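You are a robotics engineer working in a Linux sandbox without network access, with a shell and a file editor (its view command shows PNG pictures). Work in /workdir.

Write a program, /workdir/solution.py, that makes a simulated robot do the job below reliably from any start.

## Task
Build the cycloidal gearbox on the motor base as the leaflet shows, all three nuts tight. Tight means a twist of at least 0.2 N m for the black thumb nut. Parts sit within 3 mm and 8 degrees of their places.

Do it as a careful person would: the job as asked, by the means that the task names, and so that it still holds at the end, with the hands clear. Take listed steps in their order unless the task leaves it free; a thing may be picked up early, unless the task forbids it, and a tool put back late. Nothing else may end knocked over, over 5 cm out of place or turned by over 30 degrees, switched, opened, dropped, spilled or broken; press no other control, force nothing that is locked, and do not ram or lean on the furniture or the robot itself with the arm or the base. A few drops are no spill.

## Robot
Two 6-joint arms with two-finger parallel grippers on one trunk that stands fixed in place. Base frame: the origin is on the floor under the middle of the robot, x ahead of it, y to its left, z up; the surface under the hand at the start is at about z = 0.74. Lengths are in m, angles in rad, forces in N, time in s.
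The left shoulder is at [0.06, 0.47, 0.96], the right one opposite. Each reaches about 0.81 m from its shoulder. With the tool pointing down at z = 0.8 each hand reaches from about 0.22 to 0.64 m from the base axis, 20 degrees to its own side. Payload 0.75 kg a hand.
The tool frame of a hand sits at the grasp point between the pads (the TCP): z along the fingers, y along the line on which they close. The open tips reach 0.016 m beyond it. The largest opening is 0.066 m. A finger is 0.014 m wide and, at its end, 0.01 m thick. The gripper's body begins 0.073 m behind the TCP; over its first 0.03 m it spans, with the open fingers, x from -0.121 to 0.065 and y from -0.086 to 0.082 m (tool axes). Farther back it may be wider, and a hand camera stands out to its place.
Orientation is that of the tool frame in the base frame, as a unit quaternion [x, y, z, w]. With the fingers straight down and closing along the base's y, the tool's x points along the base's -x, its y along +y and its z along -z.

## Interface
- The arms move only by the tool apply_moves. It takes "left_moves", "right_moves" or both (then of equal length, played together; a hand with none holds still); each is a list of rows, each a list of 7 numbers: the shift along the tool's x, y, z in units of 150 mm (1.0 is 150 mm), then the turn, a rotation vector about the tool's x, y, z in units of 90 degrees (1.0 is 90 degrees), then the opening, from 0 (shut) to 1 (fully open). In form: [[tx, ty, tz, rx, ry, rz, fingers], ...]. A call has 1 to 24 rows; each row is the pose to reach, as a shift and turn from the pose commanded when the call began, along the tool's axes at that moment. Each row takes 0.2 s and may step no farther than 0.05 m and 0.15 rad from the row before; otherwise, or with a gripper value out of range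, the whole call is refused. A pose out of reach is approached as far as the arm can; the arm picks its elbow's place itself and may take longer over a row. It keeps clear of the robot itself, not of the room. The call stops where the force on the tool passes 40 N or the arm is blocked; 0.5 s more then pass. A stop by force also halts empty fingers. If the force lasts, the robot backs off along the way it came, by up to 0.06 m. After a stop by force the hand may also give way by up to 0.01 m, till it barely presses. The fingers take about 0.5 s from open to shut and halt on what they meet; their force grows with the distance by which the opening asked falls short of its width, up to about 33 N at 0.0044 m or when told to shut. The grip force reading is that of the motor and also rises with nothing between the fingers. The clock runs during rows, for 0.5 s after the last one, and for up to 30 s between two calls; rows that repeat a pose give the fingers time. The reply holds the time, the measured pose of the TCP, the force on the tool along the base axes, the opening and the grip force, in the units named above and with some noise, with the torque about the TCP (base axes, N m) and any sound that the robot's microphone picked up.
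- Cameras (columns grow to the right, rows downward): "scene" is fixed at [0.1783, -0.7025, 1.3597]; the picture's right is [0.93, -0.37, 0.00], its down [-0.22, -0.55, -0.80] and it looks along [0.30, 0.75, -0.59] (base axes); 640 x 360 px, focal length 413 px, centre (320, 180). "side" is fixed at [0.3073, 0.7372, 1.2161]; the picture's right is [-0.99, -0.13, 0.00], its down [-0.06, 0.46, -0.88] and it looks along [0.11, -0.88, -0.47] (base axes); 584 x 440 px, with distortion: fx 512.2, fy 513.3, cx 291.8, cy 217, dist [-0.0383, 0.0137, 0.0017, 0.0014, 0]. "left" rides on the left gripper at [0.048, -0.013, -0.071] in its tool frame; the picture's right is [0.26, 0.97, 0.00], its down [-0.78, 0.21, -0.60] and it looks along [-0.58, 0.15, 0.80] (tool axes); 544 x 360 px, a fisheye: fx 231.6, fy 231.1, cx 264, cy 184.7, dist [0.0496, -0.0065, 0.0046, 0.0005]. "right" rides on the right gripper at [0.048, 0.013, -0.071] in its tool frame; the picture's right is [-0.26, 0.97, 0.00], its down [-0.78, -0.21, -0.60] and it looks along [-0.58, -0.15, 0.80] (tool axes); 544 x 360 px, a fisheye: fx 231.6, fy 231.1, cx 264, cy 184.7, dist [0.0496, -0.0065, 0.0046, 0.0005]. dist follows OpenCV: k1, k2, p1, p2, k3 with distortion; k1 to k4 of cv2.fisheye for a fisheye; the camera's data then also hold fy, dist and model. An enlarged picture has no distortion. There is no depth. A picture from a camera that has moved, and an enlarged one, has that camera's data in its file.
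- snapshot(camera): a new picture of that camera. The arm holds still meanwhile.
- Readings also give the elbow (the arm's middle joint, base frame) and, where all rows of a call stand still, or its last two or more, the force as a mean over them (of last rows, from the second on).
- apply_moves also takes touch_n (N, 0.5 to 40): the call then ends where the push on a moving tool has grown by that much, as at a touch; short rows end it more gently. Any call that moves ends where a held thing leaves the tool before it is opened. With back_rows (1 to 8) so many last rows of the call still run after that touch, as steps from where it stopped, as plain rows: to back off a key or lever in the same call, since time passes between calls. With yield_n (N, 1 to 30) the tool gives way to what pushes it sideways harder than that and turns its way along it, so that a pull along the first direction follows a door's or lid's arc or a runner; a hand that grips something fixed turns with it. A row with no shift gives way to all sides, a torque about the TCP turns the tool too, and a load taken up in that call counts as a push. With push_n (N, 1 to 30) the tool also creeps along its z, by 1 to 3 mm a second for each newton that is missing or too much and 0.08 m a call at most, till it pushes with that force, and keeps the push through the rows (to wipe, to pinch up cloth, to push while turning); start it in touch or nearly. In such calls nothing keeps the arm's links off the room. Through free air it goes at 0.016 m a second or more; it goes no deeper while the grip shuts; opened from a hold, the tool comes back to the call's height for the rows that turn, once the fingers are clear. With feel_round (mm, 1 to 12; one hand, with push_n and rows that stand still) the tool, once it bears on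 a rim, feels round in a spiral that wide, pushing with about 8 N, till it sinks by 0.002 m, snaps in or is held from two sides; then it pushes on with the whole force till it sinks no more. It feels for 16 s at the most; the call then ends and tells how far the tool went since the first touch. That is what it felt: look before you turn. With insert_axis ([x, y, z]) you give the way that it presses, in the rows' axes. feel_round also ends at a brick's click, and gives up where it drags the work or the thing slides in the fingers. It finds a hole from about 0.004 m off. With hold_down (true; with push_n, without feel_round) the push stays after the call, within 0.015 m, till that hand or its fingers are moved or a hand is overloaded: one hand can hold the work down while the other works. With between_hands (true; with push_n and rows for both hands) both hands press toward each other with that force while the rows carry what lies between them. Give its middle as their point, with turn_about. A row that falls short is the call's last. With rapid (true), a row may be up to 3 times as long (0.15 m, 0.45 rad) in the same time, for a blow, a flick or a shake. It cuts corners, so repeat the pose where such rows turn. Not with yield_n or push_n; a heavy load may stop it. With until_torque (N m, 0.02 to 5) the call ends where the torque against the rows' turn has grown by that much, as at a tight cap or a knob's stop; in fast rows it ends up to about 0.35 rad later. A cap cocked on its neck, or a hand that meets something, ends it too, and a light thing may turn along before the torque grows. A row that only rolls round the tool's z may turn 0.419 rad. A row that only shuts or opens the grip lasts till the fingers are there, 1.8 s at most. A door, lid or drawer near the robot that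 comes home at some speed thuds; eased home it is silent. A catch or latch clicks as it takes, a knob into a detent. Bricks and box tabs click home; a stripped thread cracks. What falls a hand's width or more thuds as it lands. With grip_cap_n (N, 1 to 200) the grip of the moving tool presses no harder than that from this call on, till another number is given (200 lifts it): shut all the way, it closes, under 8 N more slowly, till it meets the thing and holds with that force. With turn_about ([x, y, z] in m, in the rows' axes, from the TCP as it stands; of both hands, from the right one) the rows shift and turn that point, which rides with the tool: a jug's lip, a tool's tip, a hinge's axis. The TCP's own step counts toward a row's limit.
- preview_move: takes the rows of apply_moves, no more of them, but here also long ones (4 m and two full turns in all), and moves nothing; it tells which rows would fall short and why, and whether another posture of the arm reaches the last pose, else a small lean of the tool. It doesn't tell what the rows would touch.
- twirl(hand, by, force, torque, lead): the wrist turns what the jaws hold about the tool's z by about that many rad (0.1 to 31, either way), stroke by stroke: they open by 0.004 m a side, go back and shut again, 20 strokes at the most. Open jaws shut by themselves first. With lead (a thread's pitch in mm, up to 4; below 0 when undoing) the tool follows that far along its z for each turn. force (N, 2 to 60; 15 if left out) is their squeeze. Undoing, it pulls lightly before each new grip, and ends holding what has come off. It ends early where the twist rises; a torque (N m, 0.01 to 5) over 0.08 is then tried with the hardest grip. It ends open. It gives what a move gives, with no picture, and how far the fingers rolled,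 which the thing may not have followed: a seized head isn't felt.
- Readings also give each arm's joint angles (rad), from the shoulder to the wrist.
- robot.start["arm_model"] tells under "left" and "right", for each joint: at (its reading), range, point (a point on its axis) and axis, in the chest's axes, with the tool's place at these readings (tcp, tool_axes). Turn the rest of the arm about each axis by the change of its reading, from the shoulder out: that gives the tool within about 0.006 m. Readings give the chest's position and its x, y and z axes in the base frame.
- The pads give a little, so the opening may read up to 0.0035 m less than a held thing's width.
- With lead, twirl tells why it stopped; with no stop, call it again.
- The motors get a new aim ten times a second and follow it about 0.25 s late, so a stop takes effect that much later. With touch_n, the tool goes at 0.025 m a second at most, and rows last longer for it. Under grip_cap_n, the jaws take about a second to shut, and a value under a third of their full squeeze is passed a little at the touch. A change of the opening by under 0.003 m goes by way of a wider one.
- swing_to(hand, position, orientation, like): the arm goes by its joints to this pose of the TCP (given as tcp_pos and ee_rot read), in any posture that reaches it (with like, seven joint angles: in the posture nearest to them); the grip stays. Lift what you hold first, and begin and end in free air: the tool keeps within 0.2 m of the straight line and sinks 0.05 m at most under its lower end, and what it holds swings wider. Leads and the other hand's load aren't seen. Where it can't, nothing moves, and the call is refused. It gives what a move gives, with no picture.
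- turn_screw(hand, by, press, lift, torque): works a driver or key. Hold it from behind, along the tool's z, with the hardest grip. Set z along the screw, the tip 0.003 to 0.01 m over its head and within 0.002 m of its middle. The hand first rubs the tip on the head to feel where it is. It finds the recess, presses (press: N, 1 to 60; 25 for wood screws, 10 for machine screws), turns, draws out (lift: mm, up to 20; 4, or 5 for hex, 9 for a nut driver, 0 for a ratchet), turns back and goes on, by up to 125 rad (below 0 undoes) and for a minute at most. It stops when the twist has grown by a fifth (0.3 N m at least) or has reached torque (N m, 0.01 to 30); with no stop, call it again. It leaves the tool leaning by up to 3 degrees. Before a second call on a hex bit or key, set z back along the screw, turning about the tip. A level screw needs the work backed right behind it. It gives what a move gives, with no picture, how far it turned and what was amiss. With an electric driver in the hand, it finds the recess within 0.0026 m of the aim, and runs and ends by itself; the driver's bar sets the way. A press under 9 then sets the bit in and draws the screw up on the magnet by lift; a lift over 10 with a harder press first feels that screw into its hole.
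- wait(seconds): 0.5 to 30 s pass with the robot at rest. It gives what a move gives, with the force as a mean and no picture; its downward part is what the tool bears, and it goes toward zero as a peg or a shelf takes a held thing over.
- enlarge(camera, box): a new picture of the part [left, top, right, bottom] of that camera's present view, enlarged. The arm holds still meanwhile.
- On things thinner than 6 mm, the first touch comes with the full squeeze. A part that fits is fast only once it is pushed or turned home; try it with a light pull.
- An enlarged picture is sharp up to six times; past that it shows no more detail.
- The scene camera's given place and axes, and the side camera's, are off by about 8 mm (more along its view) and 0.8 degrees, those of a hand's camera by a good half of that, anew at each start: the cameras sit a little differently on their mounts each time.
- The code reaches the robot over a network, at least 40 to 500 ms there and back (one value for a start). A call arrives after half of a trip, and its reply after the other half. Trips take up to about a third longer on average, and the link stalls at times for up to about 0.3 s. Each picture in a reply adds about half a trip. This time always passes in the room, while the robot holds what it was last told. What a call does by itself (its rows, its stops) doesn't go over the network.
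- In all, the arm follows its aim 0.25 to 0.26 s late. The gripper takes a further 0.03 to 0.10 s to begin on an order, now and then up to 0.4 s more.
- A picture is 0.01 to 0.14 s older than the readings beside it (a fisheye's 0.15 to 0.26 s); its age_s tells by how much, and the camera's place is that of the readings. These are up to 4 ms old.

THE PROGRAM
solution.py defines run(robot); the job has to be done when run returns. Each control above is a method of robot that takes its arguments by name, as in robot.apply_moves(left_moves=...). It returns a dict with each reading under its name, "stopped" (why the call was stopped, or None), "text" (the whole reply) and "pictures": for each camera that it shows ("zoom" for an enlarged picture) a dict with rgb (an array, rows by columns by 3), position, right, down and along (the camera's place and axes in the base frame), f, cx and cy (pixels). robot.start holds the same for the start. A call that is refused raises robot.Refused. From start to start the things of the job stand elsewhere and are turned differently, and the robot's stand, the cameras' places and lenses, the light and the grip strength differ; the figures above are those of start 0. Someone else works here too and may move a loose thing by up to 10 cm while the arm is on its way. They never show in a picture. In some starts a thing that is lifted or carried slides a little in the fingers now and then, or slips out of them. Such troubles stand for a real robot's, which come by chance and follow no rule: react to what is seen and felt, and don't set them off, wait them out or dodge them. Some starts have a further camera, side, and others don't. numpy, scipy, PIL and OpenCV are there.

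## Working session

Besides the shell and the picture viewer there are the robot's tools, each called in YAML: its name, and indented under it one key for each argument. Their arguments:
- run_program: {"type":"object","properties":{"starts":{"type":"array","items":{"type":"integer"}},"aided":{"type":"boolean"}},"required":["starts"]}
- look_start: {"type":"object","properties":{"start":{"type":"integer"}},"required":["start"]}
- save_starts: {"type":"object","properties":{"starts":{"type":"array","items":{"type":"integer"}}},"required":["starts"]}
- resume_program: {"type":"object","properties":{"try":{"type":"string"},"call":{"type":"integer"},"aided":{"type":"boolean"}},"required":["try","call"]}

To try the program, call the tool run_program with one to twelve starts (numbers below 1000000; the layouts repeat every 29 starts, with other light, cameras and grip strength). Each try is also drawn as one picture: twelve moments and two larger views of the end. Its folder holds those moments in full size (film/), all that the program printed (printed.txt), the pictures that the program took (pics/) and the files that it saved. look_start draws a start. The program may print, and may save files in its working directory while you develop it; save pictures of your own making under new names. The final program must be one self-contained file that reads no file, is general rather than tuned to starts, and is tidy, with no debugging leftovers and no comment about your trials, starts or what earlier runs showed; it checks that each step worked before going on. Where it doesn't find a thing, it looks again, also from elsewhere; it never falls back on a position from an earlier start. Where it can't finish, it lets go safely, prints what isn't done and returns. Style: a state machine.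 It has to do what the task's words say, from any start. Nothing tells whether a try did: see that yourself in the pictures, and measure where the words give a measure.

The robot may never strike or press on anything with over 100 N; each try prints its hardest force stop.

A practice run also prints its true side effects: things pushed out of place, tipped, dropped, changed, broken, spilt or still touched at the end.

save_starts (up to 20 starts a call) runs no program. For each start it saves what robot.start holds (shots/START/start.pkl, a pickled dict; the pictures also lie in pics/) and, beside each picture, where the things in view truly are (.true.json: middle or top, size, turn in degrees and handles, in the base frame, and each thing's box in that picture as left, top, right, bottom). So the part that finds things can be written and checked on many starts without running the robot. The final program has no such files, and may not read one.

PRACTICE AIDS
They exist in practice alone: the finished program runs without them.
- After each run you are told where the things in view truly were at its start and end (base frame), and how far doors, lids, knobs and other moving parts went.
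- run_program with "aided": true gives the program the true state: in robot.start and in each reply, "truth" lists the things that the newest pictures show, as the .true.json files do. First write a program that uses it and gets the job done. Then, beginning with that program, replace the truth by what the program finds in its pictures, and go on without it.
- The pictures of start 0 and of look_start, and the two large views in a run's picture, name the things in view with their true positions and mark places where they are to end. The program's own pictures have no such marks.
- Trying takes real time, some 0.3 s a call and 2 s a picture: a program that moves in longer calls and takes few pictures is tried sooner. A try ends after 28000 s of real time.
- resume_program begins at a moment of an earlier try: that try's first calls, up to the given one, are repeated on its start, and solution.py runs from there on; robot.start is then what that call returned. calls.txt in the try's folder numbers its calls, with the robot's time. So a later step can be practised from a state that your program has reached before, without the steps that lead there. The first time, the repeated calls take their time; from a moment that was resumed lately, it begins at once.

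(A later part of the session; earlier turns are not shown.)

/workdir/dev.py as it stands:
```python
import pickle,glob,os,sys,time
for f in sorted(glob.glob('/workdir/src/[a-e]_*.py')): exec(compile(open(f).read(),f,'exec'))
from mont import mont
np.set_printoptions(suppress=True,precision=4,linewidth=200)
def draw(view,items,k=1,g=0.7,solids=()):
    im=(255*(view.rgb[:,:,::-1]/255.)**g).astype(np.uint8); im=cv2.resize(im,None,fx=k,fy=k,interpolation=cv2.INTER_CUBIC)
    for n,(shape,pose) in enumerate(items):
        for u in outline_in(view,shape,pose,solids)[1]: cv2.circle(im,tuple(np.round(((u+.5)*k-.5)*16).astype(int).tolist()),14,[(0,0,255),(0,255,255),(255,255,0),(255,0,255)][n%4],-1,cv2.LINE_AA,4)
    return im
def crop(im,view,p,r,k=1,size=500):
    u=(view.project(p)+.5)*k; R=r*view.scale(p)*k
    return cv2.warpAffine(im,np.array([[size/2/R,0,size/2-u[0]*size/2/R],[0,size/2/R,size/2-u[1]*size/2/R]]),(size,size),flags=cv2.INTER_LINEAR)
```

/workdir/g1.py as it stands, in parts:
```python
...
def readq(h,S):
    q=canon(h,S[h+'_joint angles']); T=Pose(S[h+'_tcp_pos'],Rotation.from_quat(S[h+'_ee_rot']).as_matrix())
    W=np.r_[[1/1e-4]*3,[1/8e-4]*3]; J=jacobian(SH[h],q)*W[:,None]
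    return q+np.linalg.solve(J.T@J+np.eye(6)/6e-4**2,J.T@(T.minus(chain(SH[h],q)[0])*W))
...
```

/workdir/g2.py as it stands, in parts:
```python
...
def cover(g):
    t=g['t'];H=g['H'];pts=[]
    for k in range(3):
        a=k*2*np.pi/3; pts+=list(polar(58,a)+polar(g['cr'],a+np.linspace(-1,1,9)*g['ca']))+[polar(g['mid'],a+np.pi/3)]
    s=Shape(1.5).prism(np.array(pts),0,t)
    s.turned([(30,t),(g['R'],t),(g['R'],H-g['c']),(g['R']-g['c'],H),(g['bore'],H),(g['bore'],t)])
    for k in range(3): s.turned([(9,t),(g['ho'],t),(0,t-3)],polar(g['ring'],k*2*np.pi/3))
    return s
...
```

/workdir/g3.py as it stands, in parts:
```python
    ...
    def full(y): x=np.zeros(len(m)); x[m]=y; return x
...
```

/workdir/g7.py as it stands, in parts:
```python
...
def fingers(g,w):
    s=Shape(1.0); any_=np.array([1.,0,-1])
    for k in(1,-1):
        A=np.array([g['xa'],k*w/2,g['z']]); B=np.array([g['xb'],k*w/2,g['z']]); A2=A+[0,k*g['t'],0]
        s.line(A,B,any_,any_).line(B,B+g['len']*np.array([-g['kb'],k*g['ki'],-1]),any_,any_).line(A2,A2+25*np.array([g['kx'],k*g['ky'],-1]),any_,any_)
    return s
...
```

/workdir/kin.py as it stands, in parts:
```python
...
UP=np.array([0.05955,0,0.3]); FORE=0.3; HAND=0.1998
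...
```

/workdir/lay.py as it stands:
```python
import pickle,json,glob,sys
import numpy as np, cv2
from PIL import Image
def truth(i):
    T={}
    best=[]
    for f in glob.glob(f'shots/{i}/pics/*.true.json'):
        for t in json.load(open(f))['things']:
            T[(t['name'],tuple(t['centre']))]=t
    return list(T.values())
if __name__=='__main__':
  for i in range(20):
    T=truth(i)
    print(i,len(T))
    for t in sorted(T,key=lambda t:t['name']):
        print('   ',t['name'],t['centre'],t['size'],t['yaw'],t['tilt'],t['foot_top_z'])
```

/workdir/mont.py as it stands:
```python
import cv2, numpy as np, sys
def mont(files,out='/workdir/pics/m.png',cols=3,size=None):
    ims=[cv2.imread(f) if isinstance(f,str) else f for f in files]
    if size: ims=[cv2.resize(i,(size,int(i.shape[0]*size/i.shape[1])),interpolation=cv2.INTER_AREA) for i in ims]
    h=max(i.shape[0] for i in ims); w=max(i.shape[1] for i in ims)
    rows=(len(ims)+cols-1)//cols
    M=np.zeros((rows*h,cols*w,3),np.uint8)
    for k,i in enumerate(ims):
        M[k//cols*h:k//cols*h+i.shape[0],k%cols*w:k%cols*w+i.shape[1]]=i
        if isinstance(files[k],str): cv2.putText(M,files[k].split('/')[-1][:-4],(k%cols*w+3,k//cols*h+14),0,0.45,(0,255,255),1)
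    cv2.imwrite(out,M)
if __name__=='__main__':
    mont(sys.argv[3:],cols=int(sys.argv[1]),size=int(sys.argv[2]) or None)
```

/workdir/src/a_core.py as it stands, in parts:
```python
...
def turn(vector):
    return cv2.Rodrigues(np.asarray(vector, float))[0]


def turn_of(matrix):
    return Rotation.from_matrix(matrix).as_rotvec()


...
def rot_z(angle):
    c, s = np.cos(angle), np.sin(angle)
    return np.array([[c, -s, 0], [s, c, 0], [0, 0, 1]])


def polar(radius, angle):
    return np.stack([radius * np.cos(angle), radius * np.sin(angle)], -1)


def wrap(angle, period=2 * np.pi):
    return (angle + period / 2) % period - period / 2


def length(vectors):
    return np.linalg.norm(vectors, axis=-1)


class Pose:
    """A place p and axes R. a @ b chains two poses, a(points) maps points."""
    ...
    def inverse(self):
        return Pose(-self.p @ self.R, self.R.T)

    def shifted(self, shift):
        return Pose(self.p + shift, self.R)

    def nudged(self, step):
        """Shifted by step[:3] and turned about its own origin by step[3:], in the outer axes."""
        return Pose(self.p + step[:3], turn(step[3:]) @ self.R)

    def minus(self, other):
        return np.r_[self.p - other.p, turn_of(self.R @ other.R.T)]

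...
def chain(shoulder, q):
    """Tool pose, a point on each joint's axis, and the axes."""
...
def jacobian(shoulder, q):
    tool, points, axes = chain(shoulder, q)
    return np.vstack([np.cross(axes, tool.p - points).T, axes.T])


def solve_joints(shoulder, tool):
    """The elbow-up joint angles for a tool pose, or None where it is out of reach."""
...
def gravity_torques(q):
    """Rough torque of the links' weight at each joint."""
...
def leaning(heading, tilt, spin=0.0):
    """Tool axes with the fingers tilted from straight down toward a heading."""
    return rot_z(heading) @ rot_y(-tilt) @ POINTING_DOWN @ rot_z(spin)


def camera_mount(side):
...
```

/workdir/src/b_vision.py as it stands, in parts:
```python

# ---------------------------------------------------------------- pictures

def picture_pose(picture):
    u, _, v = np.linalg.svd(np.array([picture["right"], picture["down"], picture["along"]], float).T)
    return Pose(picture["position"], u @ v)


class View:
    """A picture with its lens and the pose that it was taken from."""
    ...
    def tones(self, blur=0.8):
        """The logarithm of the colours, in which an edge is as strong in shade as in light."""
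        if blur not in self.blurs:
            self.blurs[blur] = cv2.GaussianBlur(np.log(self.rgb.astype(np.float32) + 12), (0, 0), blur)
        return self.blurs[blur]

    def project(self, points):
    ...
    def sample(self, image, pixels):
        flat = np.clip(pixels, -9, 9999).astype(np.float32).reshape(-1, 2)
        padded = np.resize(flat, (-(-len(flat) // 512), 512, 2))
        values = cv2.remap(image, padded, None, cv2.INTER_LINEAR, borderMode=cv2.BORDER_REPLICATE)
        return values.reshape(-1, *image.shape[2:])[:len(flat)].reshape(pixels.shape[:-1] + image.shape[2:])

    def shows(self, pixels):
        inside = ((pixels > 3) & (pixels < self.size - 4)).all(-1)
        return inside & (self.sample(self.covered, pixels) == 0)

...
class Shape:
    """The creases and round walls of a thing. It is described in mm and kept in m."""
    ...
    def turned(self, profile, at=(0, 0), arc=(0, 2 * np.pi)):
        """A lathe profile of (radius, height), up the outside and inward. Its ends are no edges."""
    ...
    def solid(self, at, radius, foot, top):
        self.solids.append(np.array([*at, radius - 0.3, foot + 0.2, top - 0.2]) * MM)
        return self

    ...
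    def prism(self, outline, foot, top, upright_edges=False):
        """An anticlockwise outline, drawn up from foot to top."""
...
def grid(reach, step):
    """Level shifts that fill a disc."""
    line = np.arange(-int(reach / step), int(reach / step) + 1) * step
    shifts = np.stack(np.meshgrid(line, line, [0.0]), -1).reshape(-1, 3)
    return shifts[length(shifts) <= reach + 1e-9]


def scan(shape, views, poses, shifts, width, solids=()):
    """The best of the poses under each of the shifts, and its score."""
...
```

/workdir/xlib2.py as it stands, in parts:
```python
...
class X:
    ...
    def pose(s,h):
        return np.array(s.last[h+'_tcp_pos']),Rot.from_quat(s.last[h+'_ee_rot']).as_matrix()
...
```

View /workdir/pics/a.png

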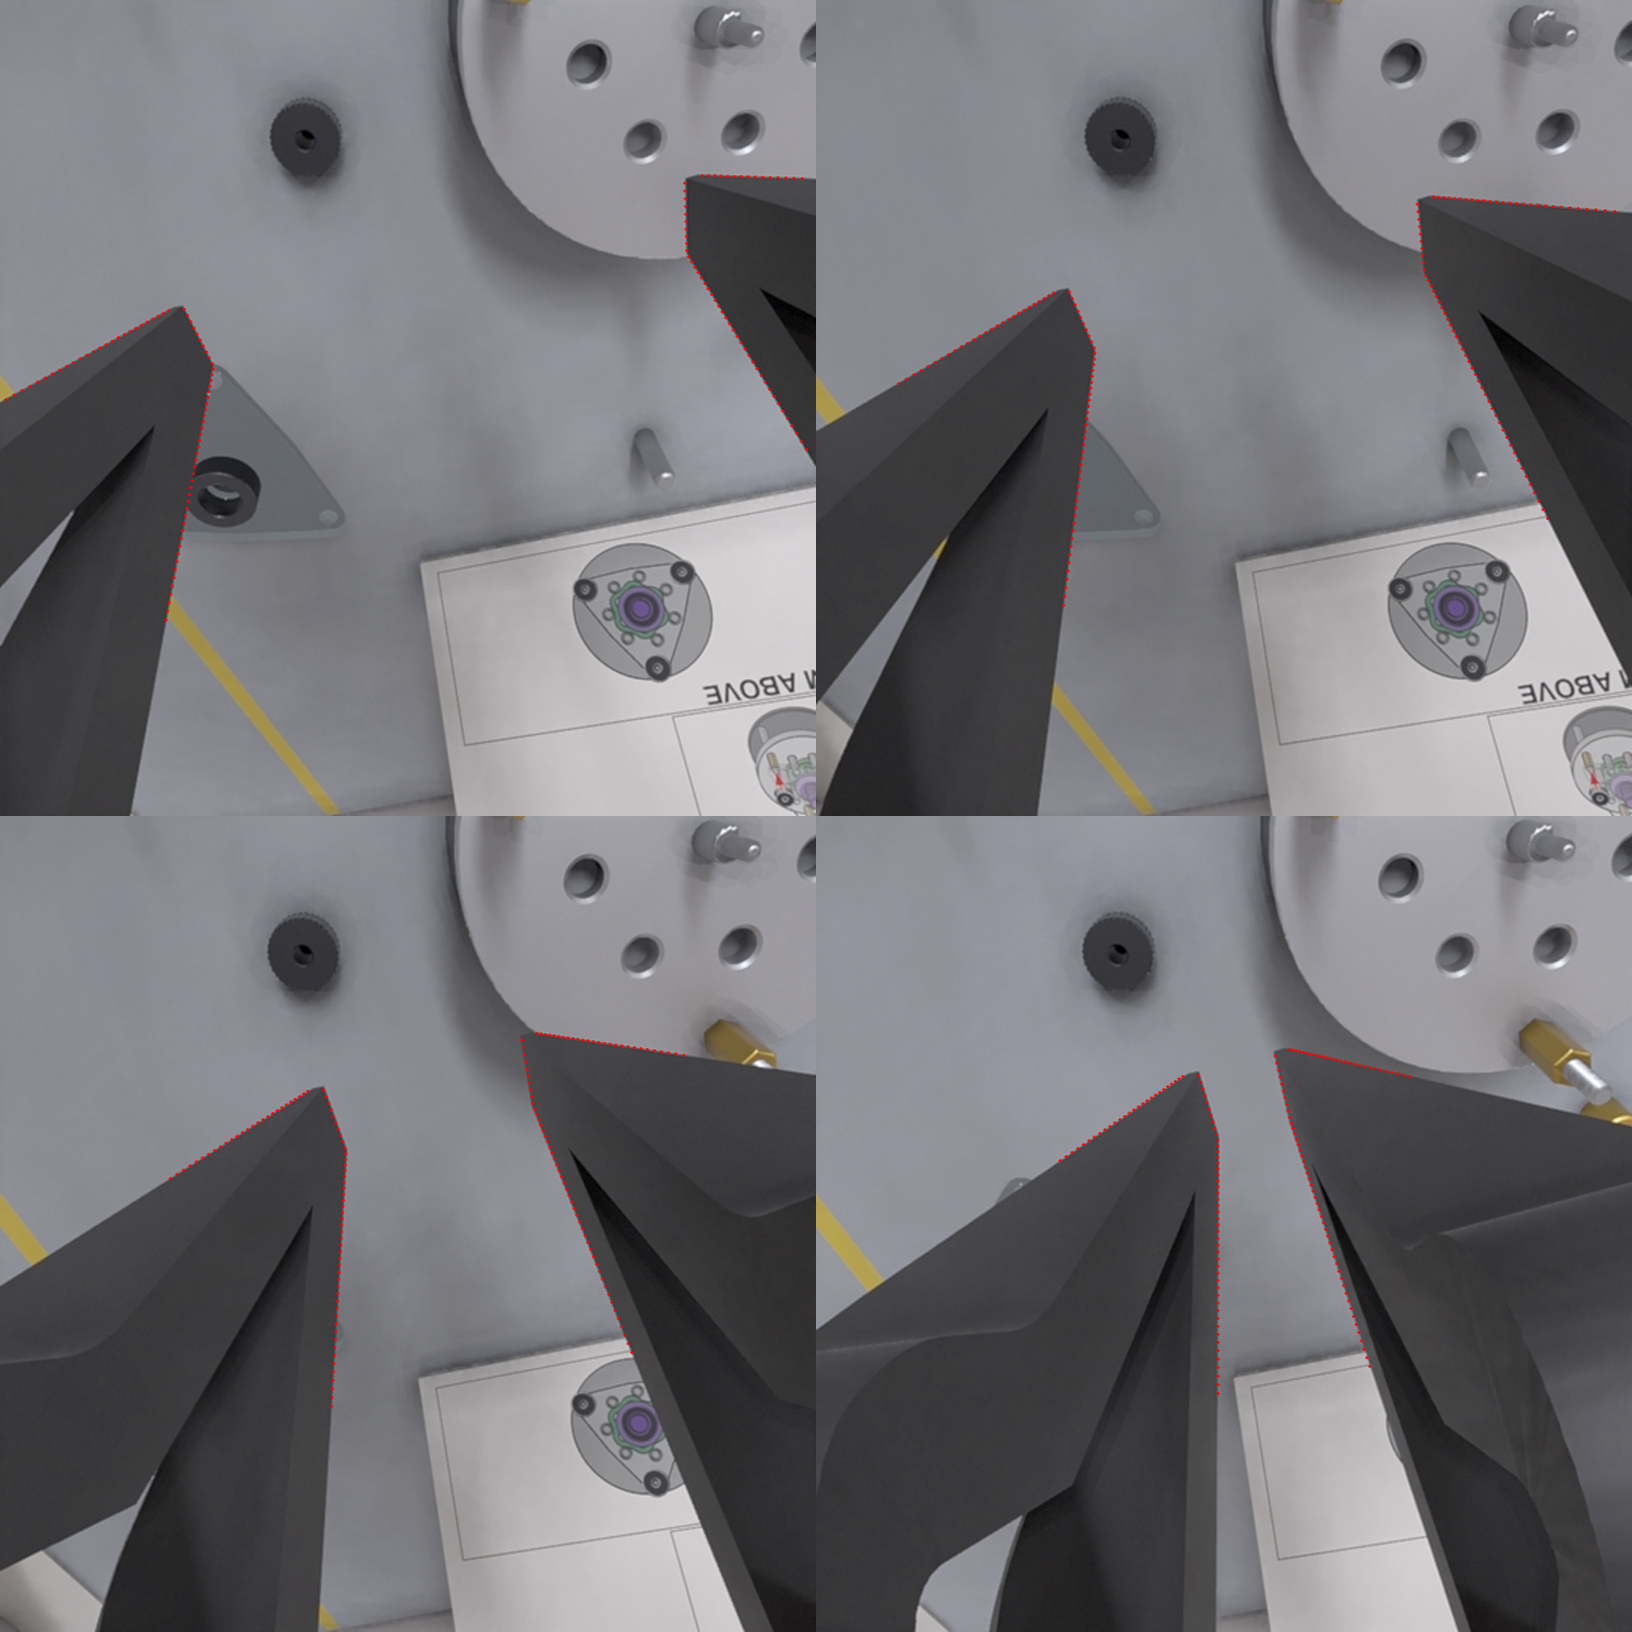

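```bash
cd /workdir; cat > src/c_shapes.py <<'E'

# ---------------------------------------------------------------- the gearbox (mm)

PLATE = 0.062
HOLES = polar(33.0, np.arange(7) * 2 * np.pi / 7 - np.pi / 2)
POSTS = polar(58.0, np.arange(3) * 2 * np.pi / 3)
LOBES = np.arange(6) * np.pi / 3
ECCENTRIC = 2.0
ALWAYS = np.array([1.0, 0.0, -1.0])


def base_shape():
    shape = Shape(2.0).turned([(0, -13.7), (68, -13.7), (68, -0.8), (67.2, 0), (0, 0)])
    shape.turned([(0, -61.6), (67.9, -61.6), (67.9, -61)])
    for hole in HOLES:
        shape.turned([(8, 0), (6.35, 0), (5.15, -1.4), (5.15, -9)], hole)
    for post in POSTS:
        shape.prism(post + polar(5.85, LOBES), 0, 27.5, upright_edges=True).solid(post, 5.3, 0, 27.5)
        shape.turned([(2.9, 29), (2.9, 47)], post)
    return shape.turned([(4, 1), (4, 15)]).turned([(2, 18), (2, 29)])


def roller_shape():
    return Shape(0.8).turned([(3.8, 0), (5, 1.2), (5, 35.8), (3.8, 37), (0, 37)])


def cam_shape():
    """Its flat faces +x, and its bore is shifted that way."""
    shape = Shape(0.6).turned([(8, 0), (9, 1), (9, 21), (8, 22), (0, 22)])
    for radius, flat, z in ((4.9, 3.7, 22), (4.25, 3.05, 21.4)):
        corner = np.arccos(flat / radius)
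        shape.turned([(radius + 1, z), (radius, z), (0, z - 1)], (ECCENTRIC, 0), (corner, 2 * np.pi - corner))
        ends = polar(radius, np.array([-corner, corner])) + [ECCENTRIC, 0]
        shape.line([*ends[0], z], [*ends[1], z], UP, UP)
    return shape


def disc_shape():
    """A lobe points along +x."""
    angles = np.arange(144) * np.pi / 72
    shape = Shape().prism(polar(27.45 + 1.98 * np.cos(6 * angles) - 0.18 * np.cos(12 * angles), angles), 0.6, 9.6)
    shape.solid((0, 0), 25, 0, 10).turned([(13, 10), (12, 10), (12, 21.6), (9.2, 21.6), (9.2, 15)])
    for hole in polar(18.5, LOBES):
        shape.turned([(9, 9.7), (4.95, 9.7), (4.95, 5)], hole)
    return shape


def flange_shape():
    """A pin stands on +x."""
    shape = Shape().turned([(0, 20.5), (23, 20.5), (23, 24.6), (22.5, 25.1), (9.9, 25.1), (9.9, 54.5), (8.4, 56), (0, 56)])
    for pin in polar(18.5, LOBES):
        shape.turned([(1.5, 0), (2.5, 1), (2.5, 20.5)], pin)
    return shape


def cover_shape():
    """A corner points along +x. The plate is clear, so that its lower edges show all round."""
    outline = []
    for post in POSTS:
        heading = np.arctan2(post[1], post[0])
        outline += [*(post + polar(9, heading + np.linspace(-0.95, 0.95, 9))), polar(41.5, heading + np.pi / 3)]
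    shape = Shape(1.5).prism(np.array(outline), 0, 6)
    shape.creases[:, 3] = UP
    for post in POSTS:
        shape.turned([(9, 6), (3.6, 6), (3.6, 2)], post).turned([(9, 0), (5.3, 0), (0, 0)], post)
    return shape.turned([(30, 6), (17.9, 6), (17.9, 19.4), (10.3, 19.7), (10.3, 6)])


def nut_shape():
    return Shape(0.8).turned([(0, 0.4), (7.4, 0.4), (7.4, 6.8), (12.8, 6.8), (12.8, 16.2), (3.3, 16.6), (3.3, 10)])


# ---------------------------------------------------------------- the gripper (mm, tool axes)

TIP = np.array([2.5, 0.0, 16.0])
SPAN = 0.066


def finger_section(depth, width, side):
    """The corners of a finger's cross-section, so far behind its tip."""
    back, front = -2.5 - 0.334 * depth, 7.6 + 0.204 * depth
    inner, outer = width / MM / 2 + 0.09 * depth, width / MM / 2 + 1.7 + 0.428 * depth
    return np.array([[x, side * y, TIP[2] - depth] for x in (back, front) for y in (inner, outer)])


def fingers_shape(width):
    shape = Shape(1.0)
    for side in (1, -1):
        tip, root = finger_section(0, width, side), finger_section(30, width, side)
        for a, b in ((tip[0], tip[2]), (tip[0], root[0]), (tip[3], root[3])):
            shape.line(a, b, ALWAYS, ALWAYS)
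    return shape


def finger_hulls(width):
    """Convex pieces, in m, that together hold both fingers."""
    for side in (1, -1):
        yield np.r_[finger_section(0, width, side), finger_section(50, width, side)] * MM
        inner, outer = side * (width / MM / 2 + 4), side * (width / MM / 2 + 26)
        yield np.array([[x, y, z] for x, z in ((-20, -32), (19, -32), (30, -42), (30, -62), (-30, -62))
                        for y in (inner, outer)]) * MM

E
cat > src/d_arm.py <<'E'

# ---------------------------------------------------------------- one arm

class Trouble(Exception):
    """A step did not go as it should."""


class Arm:
    """One arm: its readings, a model of their errors, and moves that allow for joint friction."""

    LOW = np.array([-3.0, -1.75, 0.55, -2.9, 0.15, -2.95])
    HIGH = np.array([3.0, 1.2, 2.9, 2.9, 2.12, 2.95])
    # The root's shift and turn, joint offsets, sag under gravity, the camera's shift and turn.
    ERROR_SPREAD = np.r_[[0.003] * 3, 0.004, 0.004, 0.03, 0.02, 0.02, [0.05] * 3,
                         0.001, 0.002, 0.005, 0.005, [0.006] * 3, [0.008] * 3]
    # How far the command leads a joint that moves up or down, and the part that grows with its load.
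    LEAD = np.array([[4, 11, 10, 7, 7, 7], [-4, -35, -10, -7, -7, -7]]) * MM
    LEAD_BY_LOAD = np.zeros((2, 6))

    def __init__(self, robot, name):
        self.robot, self.name, self.side = robot, name, SIDES[name]
        self.signs = np.array([-self.side, 1, 1, -self.side, 1, -self.side])
        self.shoulder = np.add(robot.start["chest position"], robot.start["arm_model"][name]["point"][1])
        self.errors = np.zeros(len(self.ERROR_SPREAD))
        self.sightings = []
        self.leads = self.LEAD.copy()
        self.opening = 1.0
        self.read(robot.start)
        self.aim = self.q.copy()

    # Readings and their errors.

    def read(self, reply):
        q = np.array(reply[self.name + "_joint angles"])[[0, 1, 3, 4, 5, 6]] * self.signs
        tool = Pose(reply[self.name + "_tcp_pos"], Rotation.from_quat(reply[self.name + "_ee_rot"]).as_matrix())
        weights = np.repeat([6.0, 0.75], 3)
        slopes = jacobian(self.shoulder, q) * weights[:, None]
        gap = tool.minus(chain(self.shoulder, q)[0]) * weights
        self.q = q + np.linalg.solve(slopes.T @ slopes + np.eye(6), slopes.T @ gap)
        self.width = reply[self.name + "_width"]
        self.reply = reply
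        return reply

    def offsets(self, q, errors):
        return np.r_[0, errors[6:11]] + np.r_[0, errors[11:15], 0] * gravity_torques(q)

    def root(self, errors):
        return Pose(self.shoulder).nudged(errors[:6])

    def tool_at(self, q, errors=None):
        errors = self.errors if errors is None else errors
        return self.root(errors) @ chain(np.zeros(3), q + self.offsets(q, errors))[0]

    def mount(self, errors=None):
        return camera_mount(self.side).nudged((self.errors if errors is None else errors)[15:])

    @property
    def tool(self):
        return self.tool_at(self.q)

    def joints_for(self, tool):
        """The readings at which the tool truly has this pose, or None where the arm cannot take it."""
        q = solve_joints(np.zeros(3), self.root(self.errors).inverse() @ tool)
        if q is None:
            return None
        q = wrap(q - self.offsets(q, self.errors))
        return q if (q > self.LOW).all() and (q < self.HIGH).all() else None

    def heading(self, point):
        return np.arctan2(*(point - self.shoulder)[1::-1])

    def within_reach(self, tool):
        """The joints for this pose, drawn toward the shoulder as far as need be."""
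        inward = -np.r_[polar(1, self.heading(tool.p)), 0]
        for distance in np.arange(0, 0.4, 0.003):
            q = self.joints_for(tool.shifted(inward * distance))
            if q is not None:
                return q
        raise Trouble("the %s arm cannot take a pose" % self.name)

    def note(self, view, fit, landmark):
        """Keeps a sighting of the base, or of the fingers, for the calibration."""
        axes = np.kron(np.eye(2), view.pose.R)
        floor = np.diag(np.repeat([2e-4, 1e-3], 3) ** 2)
        spread = np.linalg.inv(axes.T @ fit.information @ axes + np.eye(6)) + floor
        self.sightings.append((view.q, landmark, view.pose.inverse() @ fit.pose, np.linalg.cholesky(np.linalg.inv(spread)).T))

    def calibrate(self, base, base_spread):
        """Fits the error model to all sightings. Returns the base's pose, which is fitted with it."""
        def base_at(x):
            return base.nudged(np.array([x[-3], x[-2], 0, 0, 0, x[-1]]))

        def residuals(x):
            rows = [x / np.r_[self.ERROR_SPREAD, base_spread]]
            for q, landmark, seen, weights in self.sightings:
                camera = self.mount(x[:-3])
                thing = self.tool_at(q, x[:-3]).inverse() @ base_at(x) if landmark == "base" else Pose()
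                rows.append(weights @ (camera.inverse() @ thing).minus(seen))
            return np.concatenate(rows)

        x = least_squares(residuals, np.r_[self.errors, 0, 0, 0], x_scale=0.01, max_nfev=12).x
        self.errors = x[:-3]
        return base_at(x)

    # Pictures.

    def photograph(self, points=None):
        """The camera's whole view, or an enlargement that holds these points."""
        reply = (self.robot.snapshot(camera=self.name) if points is None
                 else self.robot.enlarge(camera=self.name, box=self.frame(points)))
        picture, = reply["pictures"].values()
        view = View(picture, Pose())
        view.q, view.width = self.q, self.width
        view.turn = turn_of((chain(self.shoulder, self.q)[0] @ camera_mount(self.side)).R.T @ picture_pose(picture).R)
        return self.register(view)

    def register(self, view):
        """Gives a view the pose that the error model now implies, and masks the fingers in it."""
        tool = self.tool_at(view.q)
        view.pose = tool @ self.mount() @ Pose(R=turn(view.turn if length(view.turn) > 0.01 else np.zeros(3)))
        view.covered[:] = 0
        for hull in finger_hulls(view.width):
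            view.cover(tool(hull))
        return view

    def frame(self, points):
        lens = View(self.robot.start["pictures"][self.name], self.tool @ self.mount())
        pixels = np.clip(lens.project(points), 0, lens.size)
        low, high = pixels.min(0), pixels.max(0)
        half = min(max((high - low).max() / 2 + 3, 35), 150)
        centre = np.clip((low + high) / 2, half, lens.size - half)
        return [int(v) for v in np.r_[centre - half, centre + half]]

    # Moves.

    def swing(self, q):
        """Goes through free air by the joints. This also makes the command known."""
        tool = chain(self.shoulder, q)[0]
        like = np.insert(q * self.signs, 2, 0.0)
        self.read(self.robot.swing_to(hand=self.name, position=tool.p.tolist(), like=like.tolist(),
                                      orientation=Rotation.from_matrix(tool.R).as_quat().tolist()))
        self.aim = q.copy()

    def send(self, aims, openings=None, **options):
        """Plays joint commands as rows, with rows in between where a step would be too long."""
        openings = [self.opening] * len(aims) if openings is None else openings
        rows, last = [], self.aim
        for aim, opening in zip(aims, openings):
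            step = chain(self.shoulder, aim)[0].minus(chain(self.shoulder, last)[0])
            count = int(max(length(step[:3]) / 0.046, length(step[3:]) / 0.14)) + 1
            rows += [(last + (aim - last) * (k + 1) / count, opening) for k in range(count)]
            last = aim
        for first in range(0, len(rows), 20):
            batch = rows[first:first + 20]
            start = chain(self.shoulder, self.aim)[0].inverse()
            steps = [(start @ chain(self.shoulder, aim)[0], opening) for aim, opening in batch]
            moves = [[*(step.p / 0.15), *(turn_of(step.R) / (np.pi / 2)), opening] for step, opening in steps]
            self.read(self.robot.apply_moves(**{self.name + "_moves": np.array(moves).tolist()}, **options))
            self.aim, self.opening = batch[-1]
            if self.reply["stopped"]:
                break
        return self.reply

    def lead(self, q):
        return self.leads + self.LEAD_BY_LOAD * gravity_torques(q)

    def follow(self, path, settle=1, learn=False, **options):
        """Moves through joint readings, each command leading its joint by the friction."""
        path = np.array([self.q, *path])
        ways, aims, anchor = np.full(6, -1), [], path[0].copy()
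        kept = self.aim - self.q
        for k, q in enumerate(path):
            ahead = path[min(k + 1, len(path) - 1)]
            moving = abs(ahead - anchor) > 4e-4
            ways = np.where(moving, ahead < anchor, ways)
            anchor = np.where(moving, ahead, anchor)
            aims.append(q + np.where(ways < 0, kept, self.lead(q)[ways, range(6)]))
        reply = self.send(aims + aims[-1:] * settle, **options)
        if learn and not reply["stopped"]:
            for joint in np.nonzero(ways >= 0)[0]:
                self.leads[ways[joint], joint] += 0.7 * np.clip((path[-1] - self.q)[joint], -0.01, 0.01)
        return reply

    def line(self, goal, speed, start=None):
        """Joint readings along the straight way to a tool pose, at so many m/s."""
        start = start or self.tool
        way = goal.minus(start)
        count = int(max(length(way[:3]), length(way[3:]) * 0.15) / (0.2 * speed)) + 1
        return [self.within_reach(start.nudged(way * (k + 1) / count)) for k in range(count)]

    def arc(self, q, start=None):
        """Joint readings on the direct way to q."""
        start = self.q if start is None else start
        pace = abs(q - start) / [0.07, 0.07, 0.08, 0.12, 0.12, 0.13]
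        return list(np.linspace(start, q, int(pace.max()) + 2)[1:])

    def settle_at(self, goal, speed=0.03, tolerance=0.0004, tries=3):
        """Brings the tool to a pose in free air, correcting until the readings agree."""
        for _ in range(tries):
            self.follow(self.line(goal, speed), learn=True)
            miss = self.tool.minus(goal)
            if length(miss[:3] * [1, 1, 0.4]) < tolerance and length(miss[3:]) < 0.01:
                break

    def set_width(self, width, **options):
        return self.send([self.aim] * 2, [float(np.clip(width / SPAN, 0, 1))] * 2, **options)

E
cat > devlog.py <<'E'

# ---- development only
import pickle as _pickle, time as _time, traceback as _tb
np.set_printoptions(suppress=True,precision=4,linewidth=200)
class Logged:
    def __init__(s,robot):
        s.r=robot; s.start=robot.start; s.Refused=robot.Refused; s.log=[('start',{},s.strip(robot.start),0)]; s.notes=[]; s.t0=_time.time()
    def strip(s,r):
        r=dict(r)
        if r.get('pictures'): r['pictures']={k:{a:b for a,b in p.items() if a!='rgb'} for k,p in r['pictures'].items()}
        return r
    def __getattr__(s,name):
        def f(**k):
            try: r=getattr(s.r,name)(**k)
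            except s.Refused as e:
                s.log.append((name,k,{'refused':str(e)},_time.time()-s.t0)); raise
            s.log.append((name,k,s.strip(r),_time.time()-s.t0)); return r
        return f
    def n(s): return len(s.log)-1
    def keep(s,**k): s.notes.append(dict(n=s.n(),**k))
    def save(s): _pickle.dump((s.log,s.notes),open('log.pkl','wb'))
def run(robot):
    global LOGGED
    LOGGED=r=Logged(robot)
    try: main(r)
    except Exception: print(_tb.format_exc()[-1500:])
    finally: r.save(); print('calls',r.n(),'real %.0f s'%(_time.time()-r.t0))
E
cat >> dev.py <<'E'
def load(run):
    d=glob.glob(f'/workdir/runs/{run:03d}_*')[0] if isinstance(run,int) else run
    log,notes=pickle.load(open(d+'/log.pkl','rb')); fs=sorted(glob.glob(d+'/pics/*.png'),key=lambda f:int(os.path.basename(f).split('_')[0])); 
    first=[f for f in fs if os.path.basename(f).startswith('000_')]; rest=[f for f in fs if f not in first]; i=0
    for n,(name,k,r,t) in enumerate(log):
        for cam,p in (r.get('pictures') or {}).items():
            if n==0: p['file']=d+f'/pics/000_{cam}.png'
            else: p['file']=rest[i]; i+=1
    return log,notes
def pic(log,n,cam=None):
    P=log[n][2]['pictures']; p=dict(P[cam] if cam else list(P.values())[0]); p['rgb']=cv2.imread(p['file'])[:,:,::-1]; return p
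E
cat > b1.py <<'E'
from dev import *
from lay import truth
base=base_shape()
def find_base(view):
    step=0.002; xs=np.arange(0.15,0.8,step); ys=np.arange(-0.45,0.45,step)
    P=np.stack([*np.meshgrid(xs,ys,indexing='ij'),np.full((len(xs),len(ys)),TABLE+PLATE)],-1)
    px=view.project(P); top=view.sample(view.tones(),px).mean(-1); 
    dark=np.clip(cv2.GaussianBlur(top,(0,0),4)-cv2.GaussianBlur(top,(0,0),1.3),-0.1,0.15)*view.shows(px); dark-=cv2.GaussianBlur(dark,(0,0),4)
    out=[]
    for size in(0.92,0.96,1,1.04,1.08):
        for yaw in np.arange(-4,5)*2*np.pi/63:
            S=np.array([np.roll(dark,-o,(0,1)) for o in np.round(HOLES@rot_z(yaw)[:2,:2].T*size*MM/step).astype(int)]); S=S.mean(0)-0.7*S.std(0)
            j=np.unravel_index(S.argmax(),S.shape); out.append((S.max(),Pose(view.pose.p+(P[j]-view.pose.p)/size,rot_z(yaw))))
    s,p=max(out,key=lambda o:o[0])
    p,_=scan(base,[view],[p@Pose(R=rot_z(k*2*np.pi/7)) for k in range(7)],grid(0.002,0.002),0.002)
    return s,Fit(base,[view],p,[.01,.01,.01,.05,.05,.1],(2.5,2,1.5,1,.7))
for i in range(20):
    S=pickle.load(open(f'shots/{i}/start.pkl','rb')); b=[t['centre'] for t in truth(i) if t['name']=='motor base']; o=[]
    for h in SIDES:
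        p=S['pictures'][h]; v=View(p,picture_pose(p)); tool=v.pose@camera_mount(SIDES[h]).inverse()
        for hull in finger_hulls(0.066): v.cover(tool(hull))
        s,f=find_base(v); o.append('%.3f %s yaw %.0f lean %.1f score %.2f n %d'%(s,f.pose.p.round(3),np.degrees(f.pose.yaw),np.degrees(f.pose.lean),f.score,f.count))
    print(i,b and b[0][:2],*o,sep=' | ')
E
time python3 b1.py
```

```text
0 | [0.405, -0.02] | 0.143 [ 0.441 -0.019  0.799] yaw 4 lean 2.2 score 0.71 n 800 | 0.068 [ 0.399 -0.043  0.845] yaw 37 lean 2.1 score 0.25 n 828
1 | [] | 0.067 [0.726 0.34  0.801] yaw -12 lean 2.4 score 0.41 n 639 | 0.078 [ 0.334 -0.052  0.807] yaw 65 lean 9.4 score 0.29 n 653
2 | [0.455, 0.03] | 0.105 [0.359 0.186 0.767] yaw 136 lean 6.8 score 0.24 n 763 | 0.116 [0.422 0.161 0.797] yaw -32 lean 8.1 score 0.45 n 713
3 | [0.455, -0.02] | 0.068 [ 0.419 -0.365  0.79 ] yaw 161 lean 2.7 score 0.36 n 587 | 0.068 [0.355 0.087 0.849] yaw 24 lean 2.9 score 0.28 n 902
4 | [0.455, 0.03] | 0.141 [0.464 0.034 0.807] yaw 3 lean 0.7 score 0.74 n 881 | 0.086 [0.376 0.185 0.788] yaw 135 lean 6.2 score 0.31 n 869
5 | [0.455, -0.07] | 0.083 [0.372 0.122 0.793] yaw -0 lean 8.0 score 0.39 n 877 | 0.072 [0.359 0.057 0.78 ] yaw 76 lean 12.1 score 0.30 n 910
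6 | [] | 0.142 [0.45  0.037 0.796] yaw -4 lean 2.6 score 0.73 n 906 | 0.099 [ 0.46  -0.018  0.763] yaw 166 lean 8.1 score 0.25 n 726
7 | [0.455, 0.03] | 0.068 [ 0.438 -0.306  0.789] yaw -155 lean 1.6 score 0.34 n 709 | 0.090 [0.413 0.165 0.783] yaw 139 lean 11.2 score 0.34 n 712
8 | [0.455, -0.07] | 0.068 [ 0.397 -0.278  0.82 ] yaw 163 lean 5.2 score 0.33 n 648 | 0.143 [ 0.467 -0.065  0.809] yaw -0 lean 2.2 score 0.70 n 813
9 | [0.455, -0.07] | 0.066 [ 0.408 -0.047  0.781] yaw 80 lean 5.3 score 0.29 n 791 | 0.064 [ 0.452 -0.06   0.804] yaw -4 lean 5.8 score 0.67 n 693
10 | [0.455, 0.03] | 0.081 [0.304 0.164 0.771] yaw 72 lean 8.5 score 0.27 n 760 | 0.070 [0.295 0.127 0.809] yaw 63 lean 10.6 score 0.27 n 944
11 | [0.405, -0.02] | 0.140 [ 0.397 -0.035  0.828] yaw 3 lean 7.4 score 0.75 n 840 | 0.076 [0.321 0.076 0.81 ] yaw -172 lean 4.6 score 0.26 n 935
12 | [0.405, 0.08] | 0.145 [0.389 0.071 0.801] yaw 1 lean 4.8 score 0.73 n 790 | 0.061 [0.287 0.235 0.773] yaw 77 lean 12.9 score 0.30 n 875
13 | [0.455, -0.12] | 0.055 [0.353 0.031 0.783] yaw -126 lean 2.4 score 0.23 n 757 | 0.149 [ 0.44 -0.13  0.8 ] yaw 4 lean 1.5 score 0.67 n 915
14 | [0.455, 0.03] | 0.142 [0.451 0.02  0.818] yaw 3 lean 5.2 score 0.76 n 909 | 0.073 [0.369 0.15  0.78 ] yaw -172 lean 3.3 score 0.17 n 913
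15 | [0.505, 0.08] | 0.055 [0.403 0.251 0.815] yaw 146 lean 3.4 score 0.29 n 896 | 0.081 [0.415 0.23  0.763] yaw 178 lean 2.9 score 0.32 n 932
16 | [0.455, -0.07] | 0.062 [ 0.417 -0.056  0.741] yaw -68 lean 7.8 score 0.20 n 890 | 0.091 [ 0.449 -0.069  0.81 ] yaw -2 lean 1.8 score 0.68 n 672
17 | [] | 0.138 [ 0.401 -0.044  0.813] yaw -1 lean 8.1 score 0.62 n 713 | 0.094 [ 0.387 -0.01   0.814] yaw 2 lean 1.9 score 0.68 n 639
18 | [0.455, -0.07] | 0.061 [0.353 0.093 0.801] yaw 37 lean 6.6 score 0.22 n 773 | 0.069 [ 0.427 -0.099  0.781] yaw 50 lean 6.3 score 0.24 n 789
19 | [] | 0.057 [0.713 0.431 0.774] yaw -74 lean 2.4 score 0.34 n 918 | 0.139 [ 0.498 -0.053  0.799] yaw 1 lean 4.1 score 0.66 n 810
real	0m37.853s
user	0m26.285s
sys	0m9.882s
```

```bash
cd /workdir; cat > src/e_find.py <<'E'

# ---------------------------------------------------------------- finding things

BASE = base_shape()


def ball(centre, radius):
    return centre + radius * np.r_[np.eye(3), -np.eye(3)]


def find_base(view):
    """Looks all over a view for the ring of seven dark holes, and fits the base there."""
    step = 0.002
    plane = np.stack(np.meshgrid(np.arange(0.15, 0.8, step), np.arange(-0.45, 0.45, step), TABLE + PLATE,
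                                 indexing="ij"), -1)[:, :, 0]
    pixels = view.project(plane)
    top = view.sample(view.tones(), pixels).mean(-1)
    dark = np.clip(cv2.GaussianBlur(top, (0, 0), 4) - cv2.GaussianBlur(top, (0, 0), 1.3), -0.1, 0.15) * view.shows(pixels)
    dark -= cv2.GaussianBlur(dark, (0, 0), 4)
    rings = []
    for size in (0.92, 0.96, 1.0, 1.04, 1.08):
        for yaw in np.arange(-4, 5) * 2 * np.pi / 63:
            holes = np.round(HOLES @ rot_z(yaw)[:2, :2].T * size * MM / step).astype(int)
            darkness = np.array([np.roll(dark, -hole, (0, 1)) for hole in holes])
            darkness = darkness.mean(0) - 0.7 * darkness.std(0)
            middle = plane.reshape(-1, 3)[darkness.argmax()]
            rings.append((darkness.max(), Pose(view.pose.p + (middle - view.pose.p) / size, rot_z(yaw))))
    ring = max(rings, key=lambda found: found[0])[1]
    turns = [ring @ Pose(R=rot_z(k * 2 * np.pi / 7)) for k in range(7)]
    guess = scan(BASE, [view], turns, grid(0.002, 0.002), 0.002)[0]
    return Fit(BASE, [view], guess, [0.01, 0.01, 0.01, 0.05, 0.05, 0.1], (2.5, 2, 1.5, 1, 0.7))


def find_fingers(arm):
    """Fits the fingertips in their own hand's camera."""
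    tool = arm.tool
    view = arm.photograph(tool(np.array([[0, y, z] for y in (-1, 1) for z in (0, 1)]) * [0, arm.width / 2 + 0.014, 0.025]))
    view.pose = arm.mount()
    view.covered[:] = 0
    shape = fingers_shape(arm.width)
    shifts = np.concatenate([grid(0.014, 0.001) + [0, 0, z] for z in np.arange(-0.018, 0.019, 0.0015)])
    guess = scan(shape, [view], [Pose()], shifts, 0.001)[0]
    return view, Fit(shape, [view], guess, [0.005] * 3 + [0.01] * 3, (1, 0.6, 0.3, 0.2))

E
cat > x1.py <<'E'
def main(r):
    arms={h:Arm(r,h) for h in SIDES}
    def at(a,x,y,z,head,tilt,spin=0): return a.within_reach(Pose([x,y*a.side,z],leaning(head*a.side,tilt,spin*a.side)))
    for a in arms.values(): a.swing(at(a,0.26,0.42,1.06,-0.2,0))
    base=None
    for a in arms.values():
        for k,v in enumerate([(0.29,0.08,1.02,0,0.3),(0.42,0.33,1.04,-1.57,0.3),(0.23,0.25,1.02,-0.6,0.0),(0.48,0.14,1.0,-2.2,0.1),None,None]):
            if v is None:
                h=a.heading(base.p)+(0.9 if k==4 else -0.3)*a.side; R=leaning(h,0.15 if k==4 else 0.45); m=a.mount()
                q=a.within_reach(Pose(base.p-R@(m.p+m.R[:,2]*0.24),R))
            else: q=at(a,*v)
            a.follow(a.arc(q),settle=2)
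            if k==0:
                vw,f=find_fingers(a); a.note(vw,f,'fingers'); print('fingers',f.pose.minus(Pose())*1e3,round(f.score,2)); r.keep(tag='fingers',h=a.name,q=a.q,pose=(f.pose.p,f.pose.R))
            vw=a.photograph(); r.keep(tag='wide',h=a.name,q=a.q)
            if k<4:
                for box in ([70,0,282,212],[250,0,462,212]): r.enlarge(camera=a.name,box=box); r.keep(tag='tile',h=a.name,q=a.q)
            f=find_base(vw); s0=f.score
            if f.score>0.55:
                vw=a.photograph(ball(f.pose.p,0.075)); r.keep(tag='base',h=a.name,q=a.q)
                f=Fit(BASE,[vw],f.pose,[.005,.005,.005,.03,.03,.03],(1,.7,.4,.25))
                if f.score>0.55:
                    a.note(vw,f,'base')
                    if base is None: base=Pose([*f.pose.p[:2],TABLE+PLATE],rot_z(f.pose.yaw))
                    e=f.pose.minus(base)*1e3
                    base=a.calibrate(base,[.03,.03,.1] if a.name=='left' else [.003,.003,.005]); print(a.name,k,'%.2f %.2f'%(s0,f.score),e.round(1),base.p,'%.1f'%np.degrees(base.yaw))
            else: print(a.name,k,'no base %.2f'%s0)
        print((a.errors*1e3).round(1)); r.keep(tag='cal',h=a.name,errors=a.errors,base=(base.p,base.R),sight=[(q,l,s.p,s.R,w) for q,l,s,w in a.sightings])
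        a.follow(a.arc(at(a,0.26,0.42,1.06,-0.2,0)))
E
cat > build.sh <<'E'
#!/bin/bash
cd /workdir; cat src/[a-e]_*.py devlog.py $1 > solution.py; python3 -m py_compile solution.py
E
chmod +x build.sh; ./build.sh x1.py
```

```text
(no output)
```

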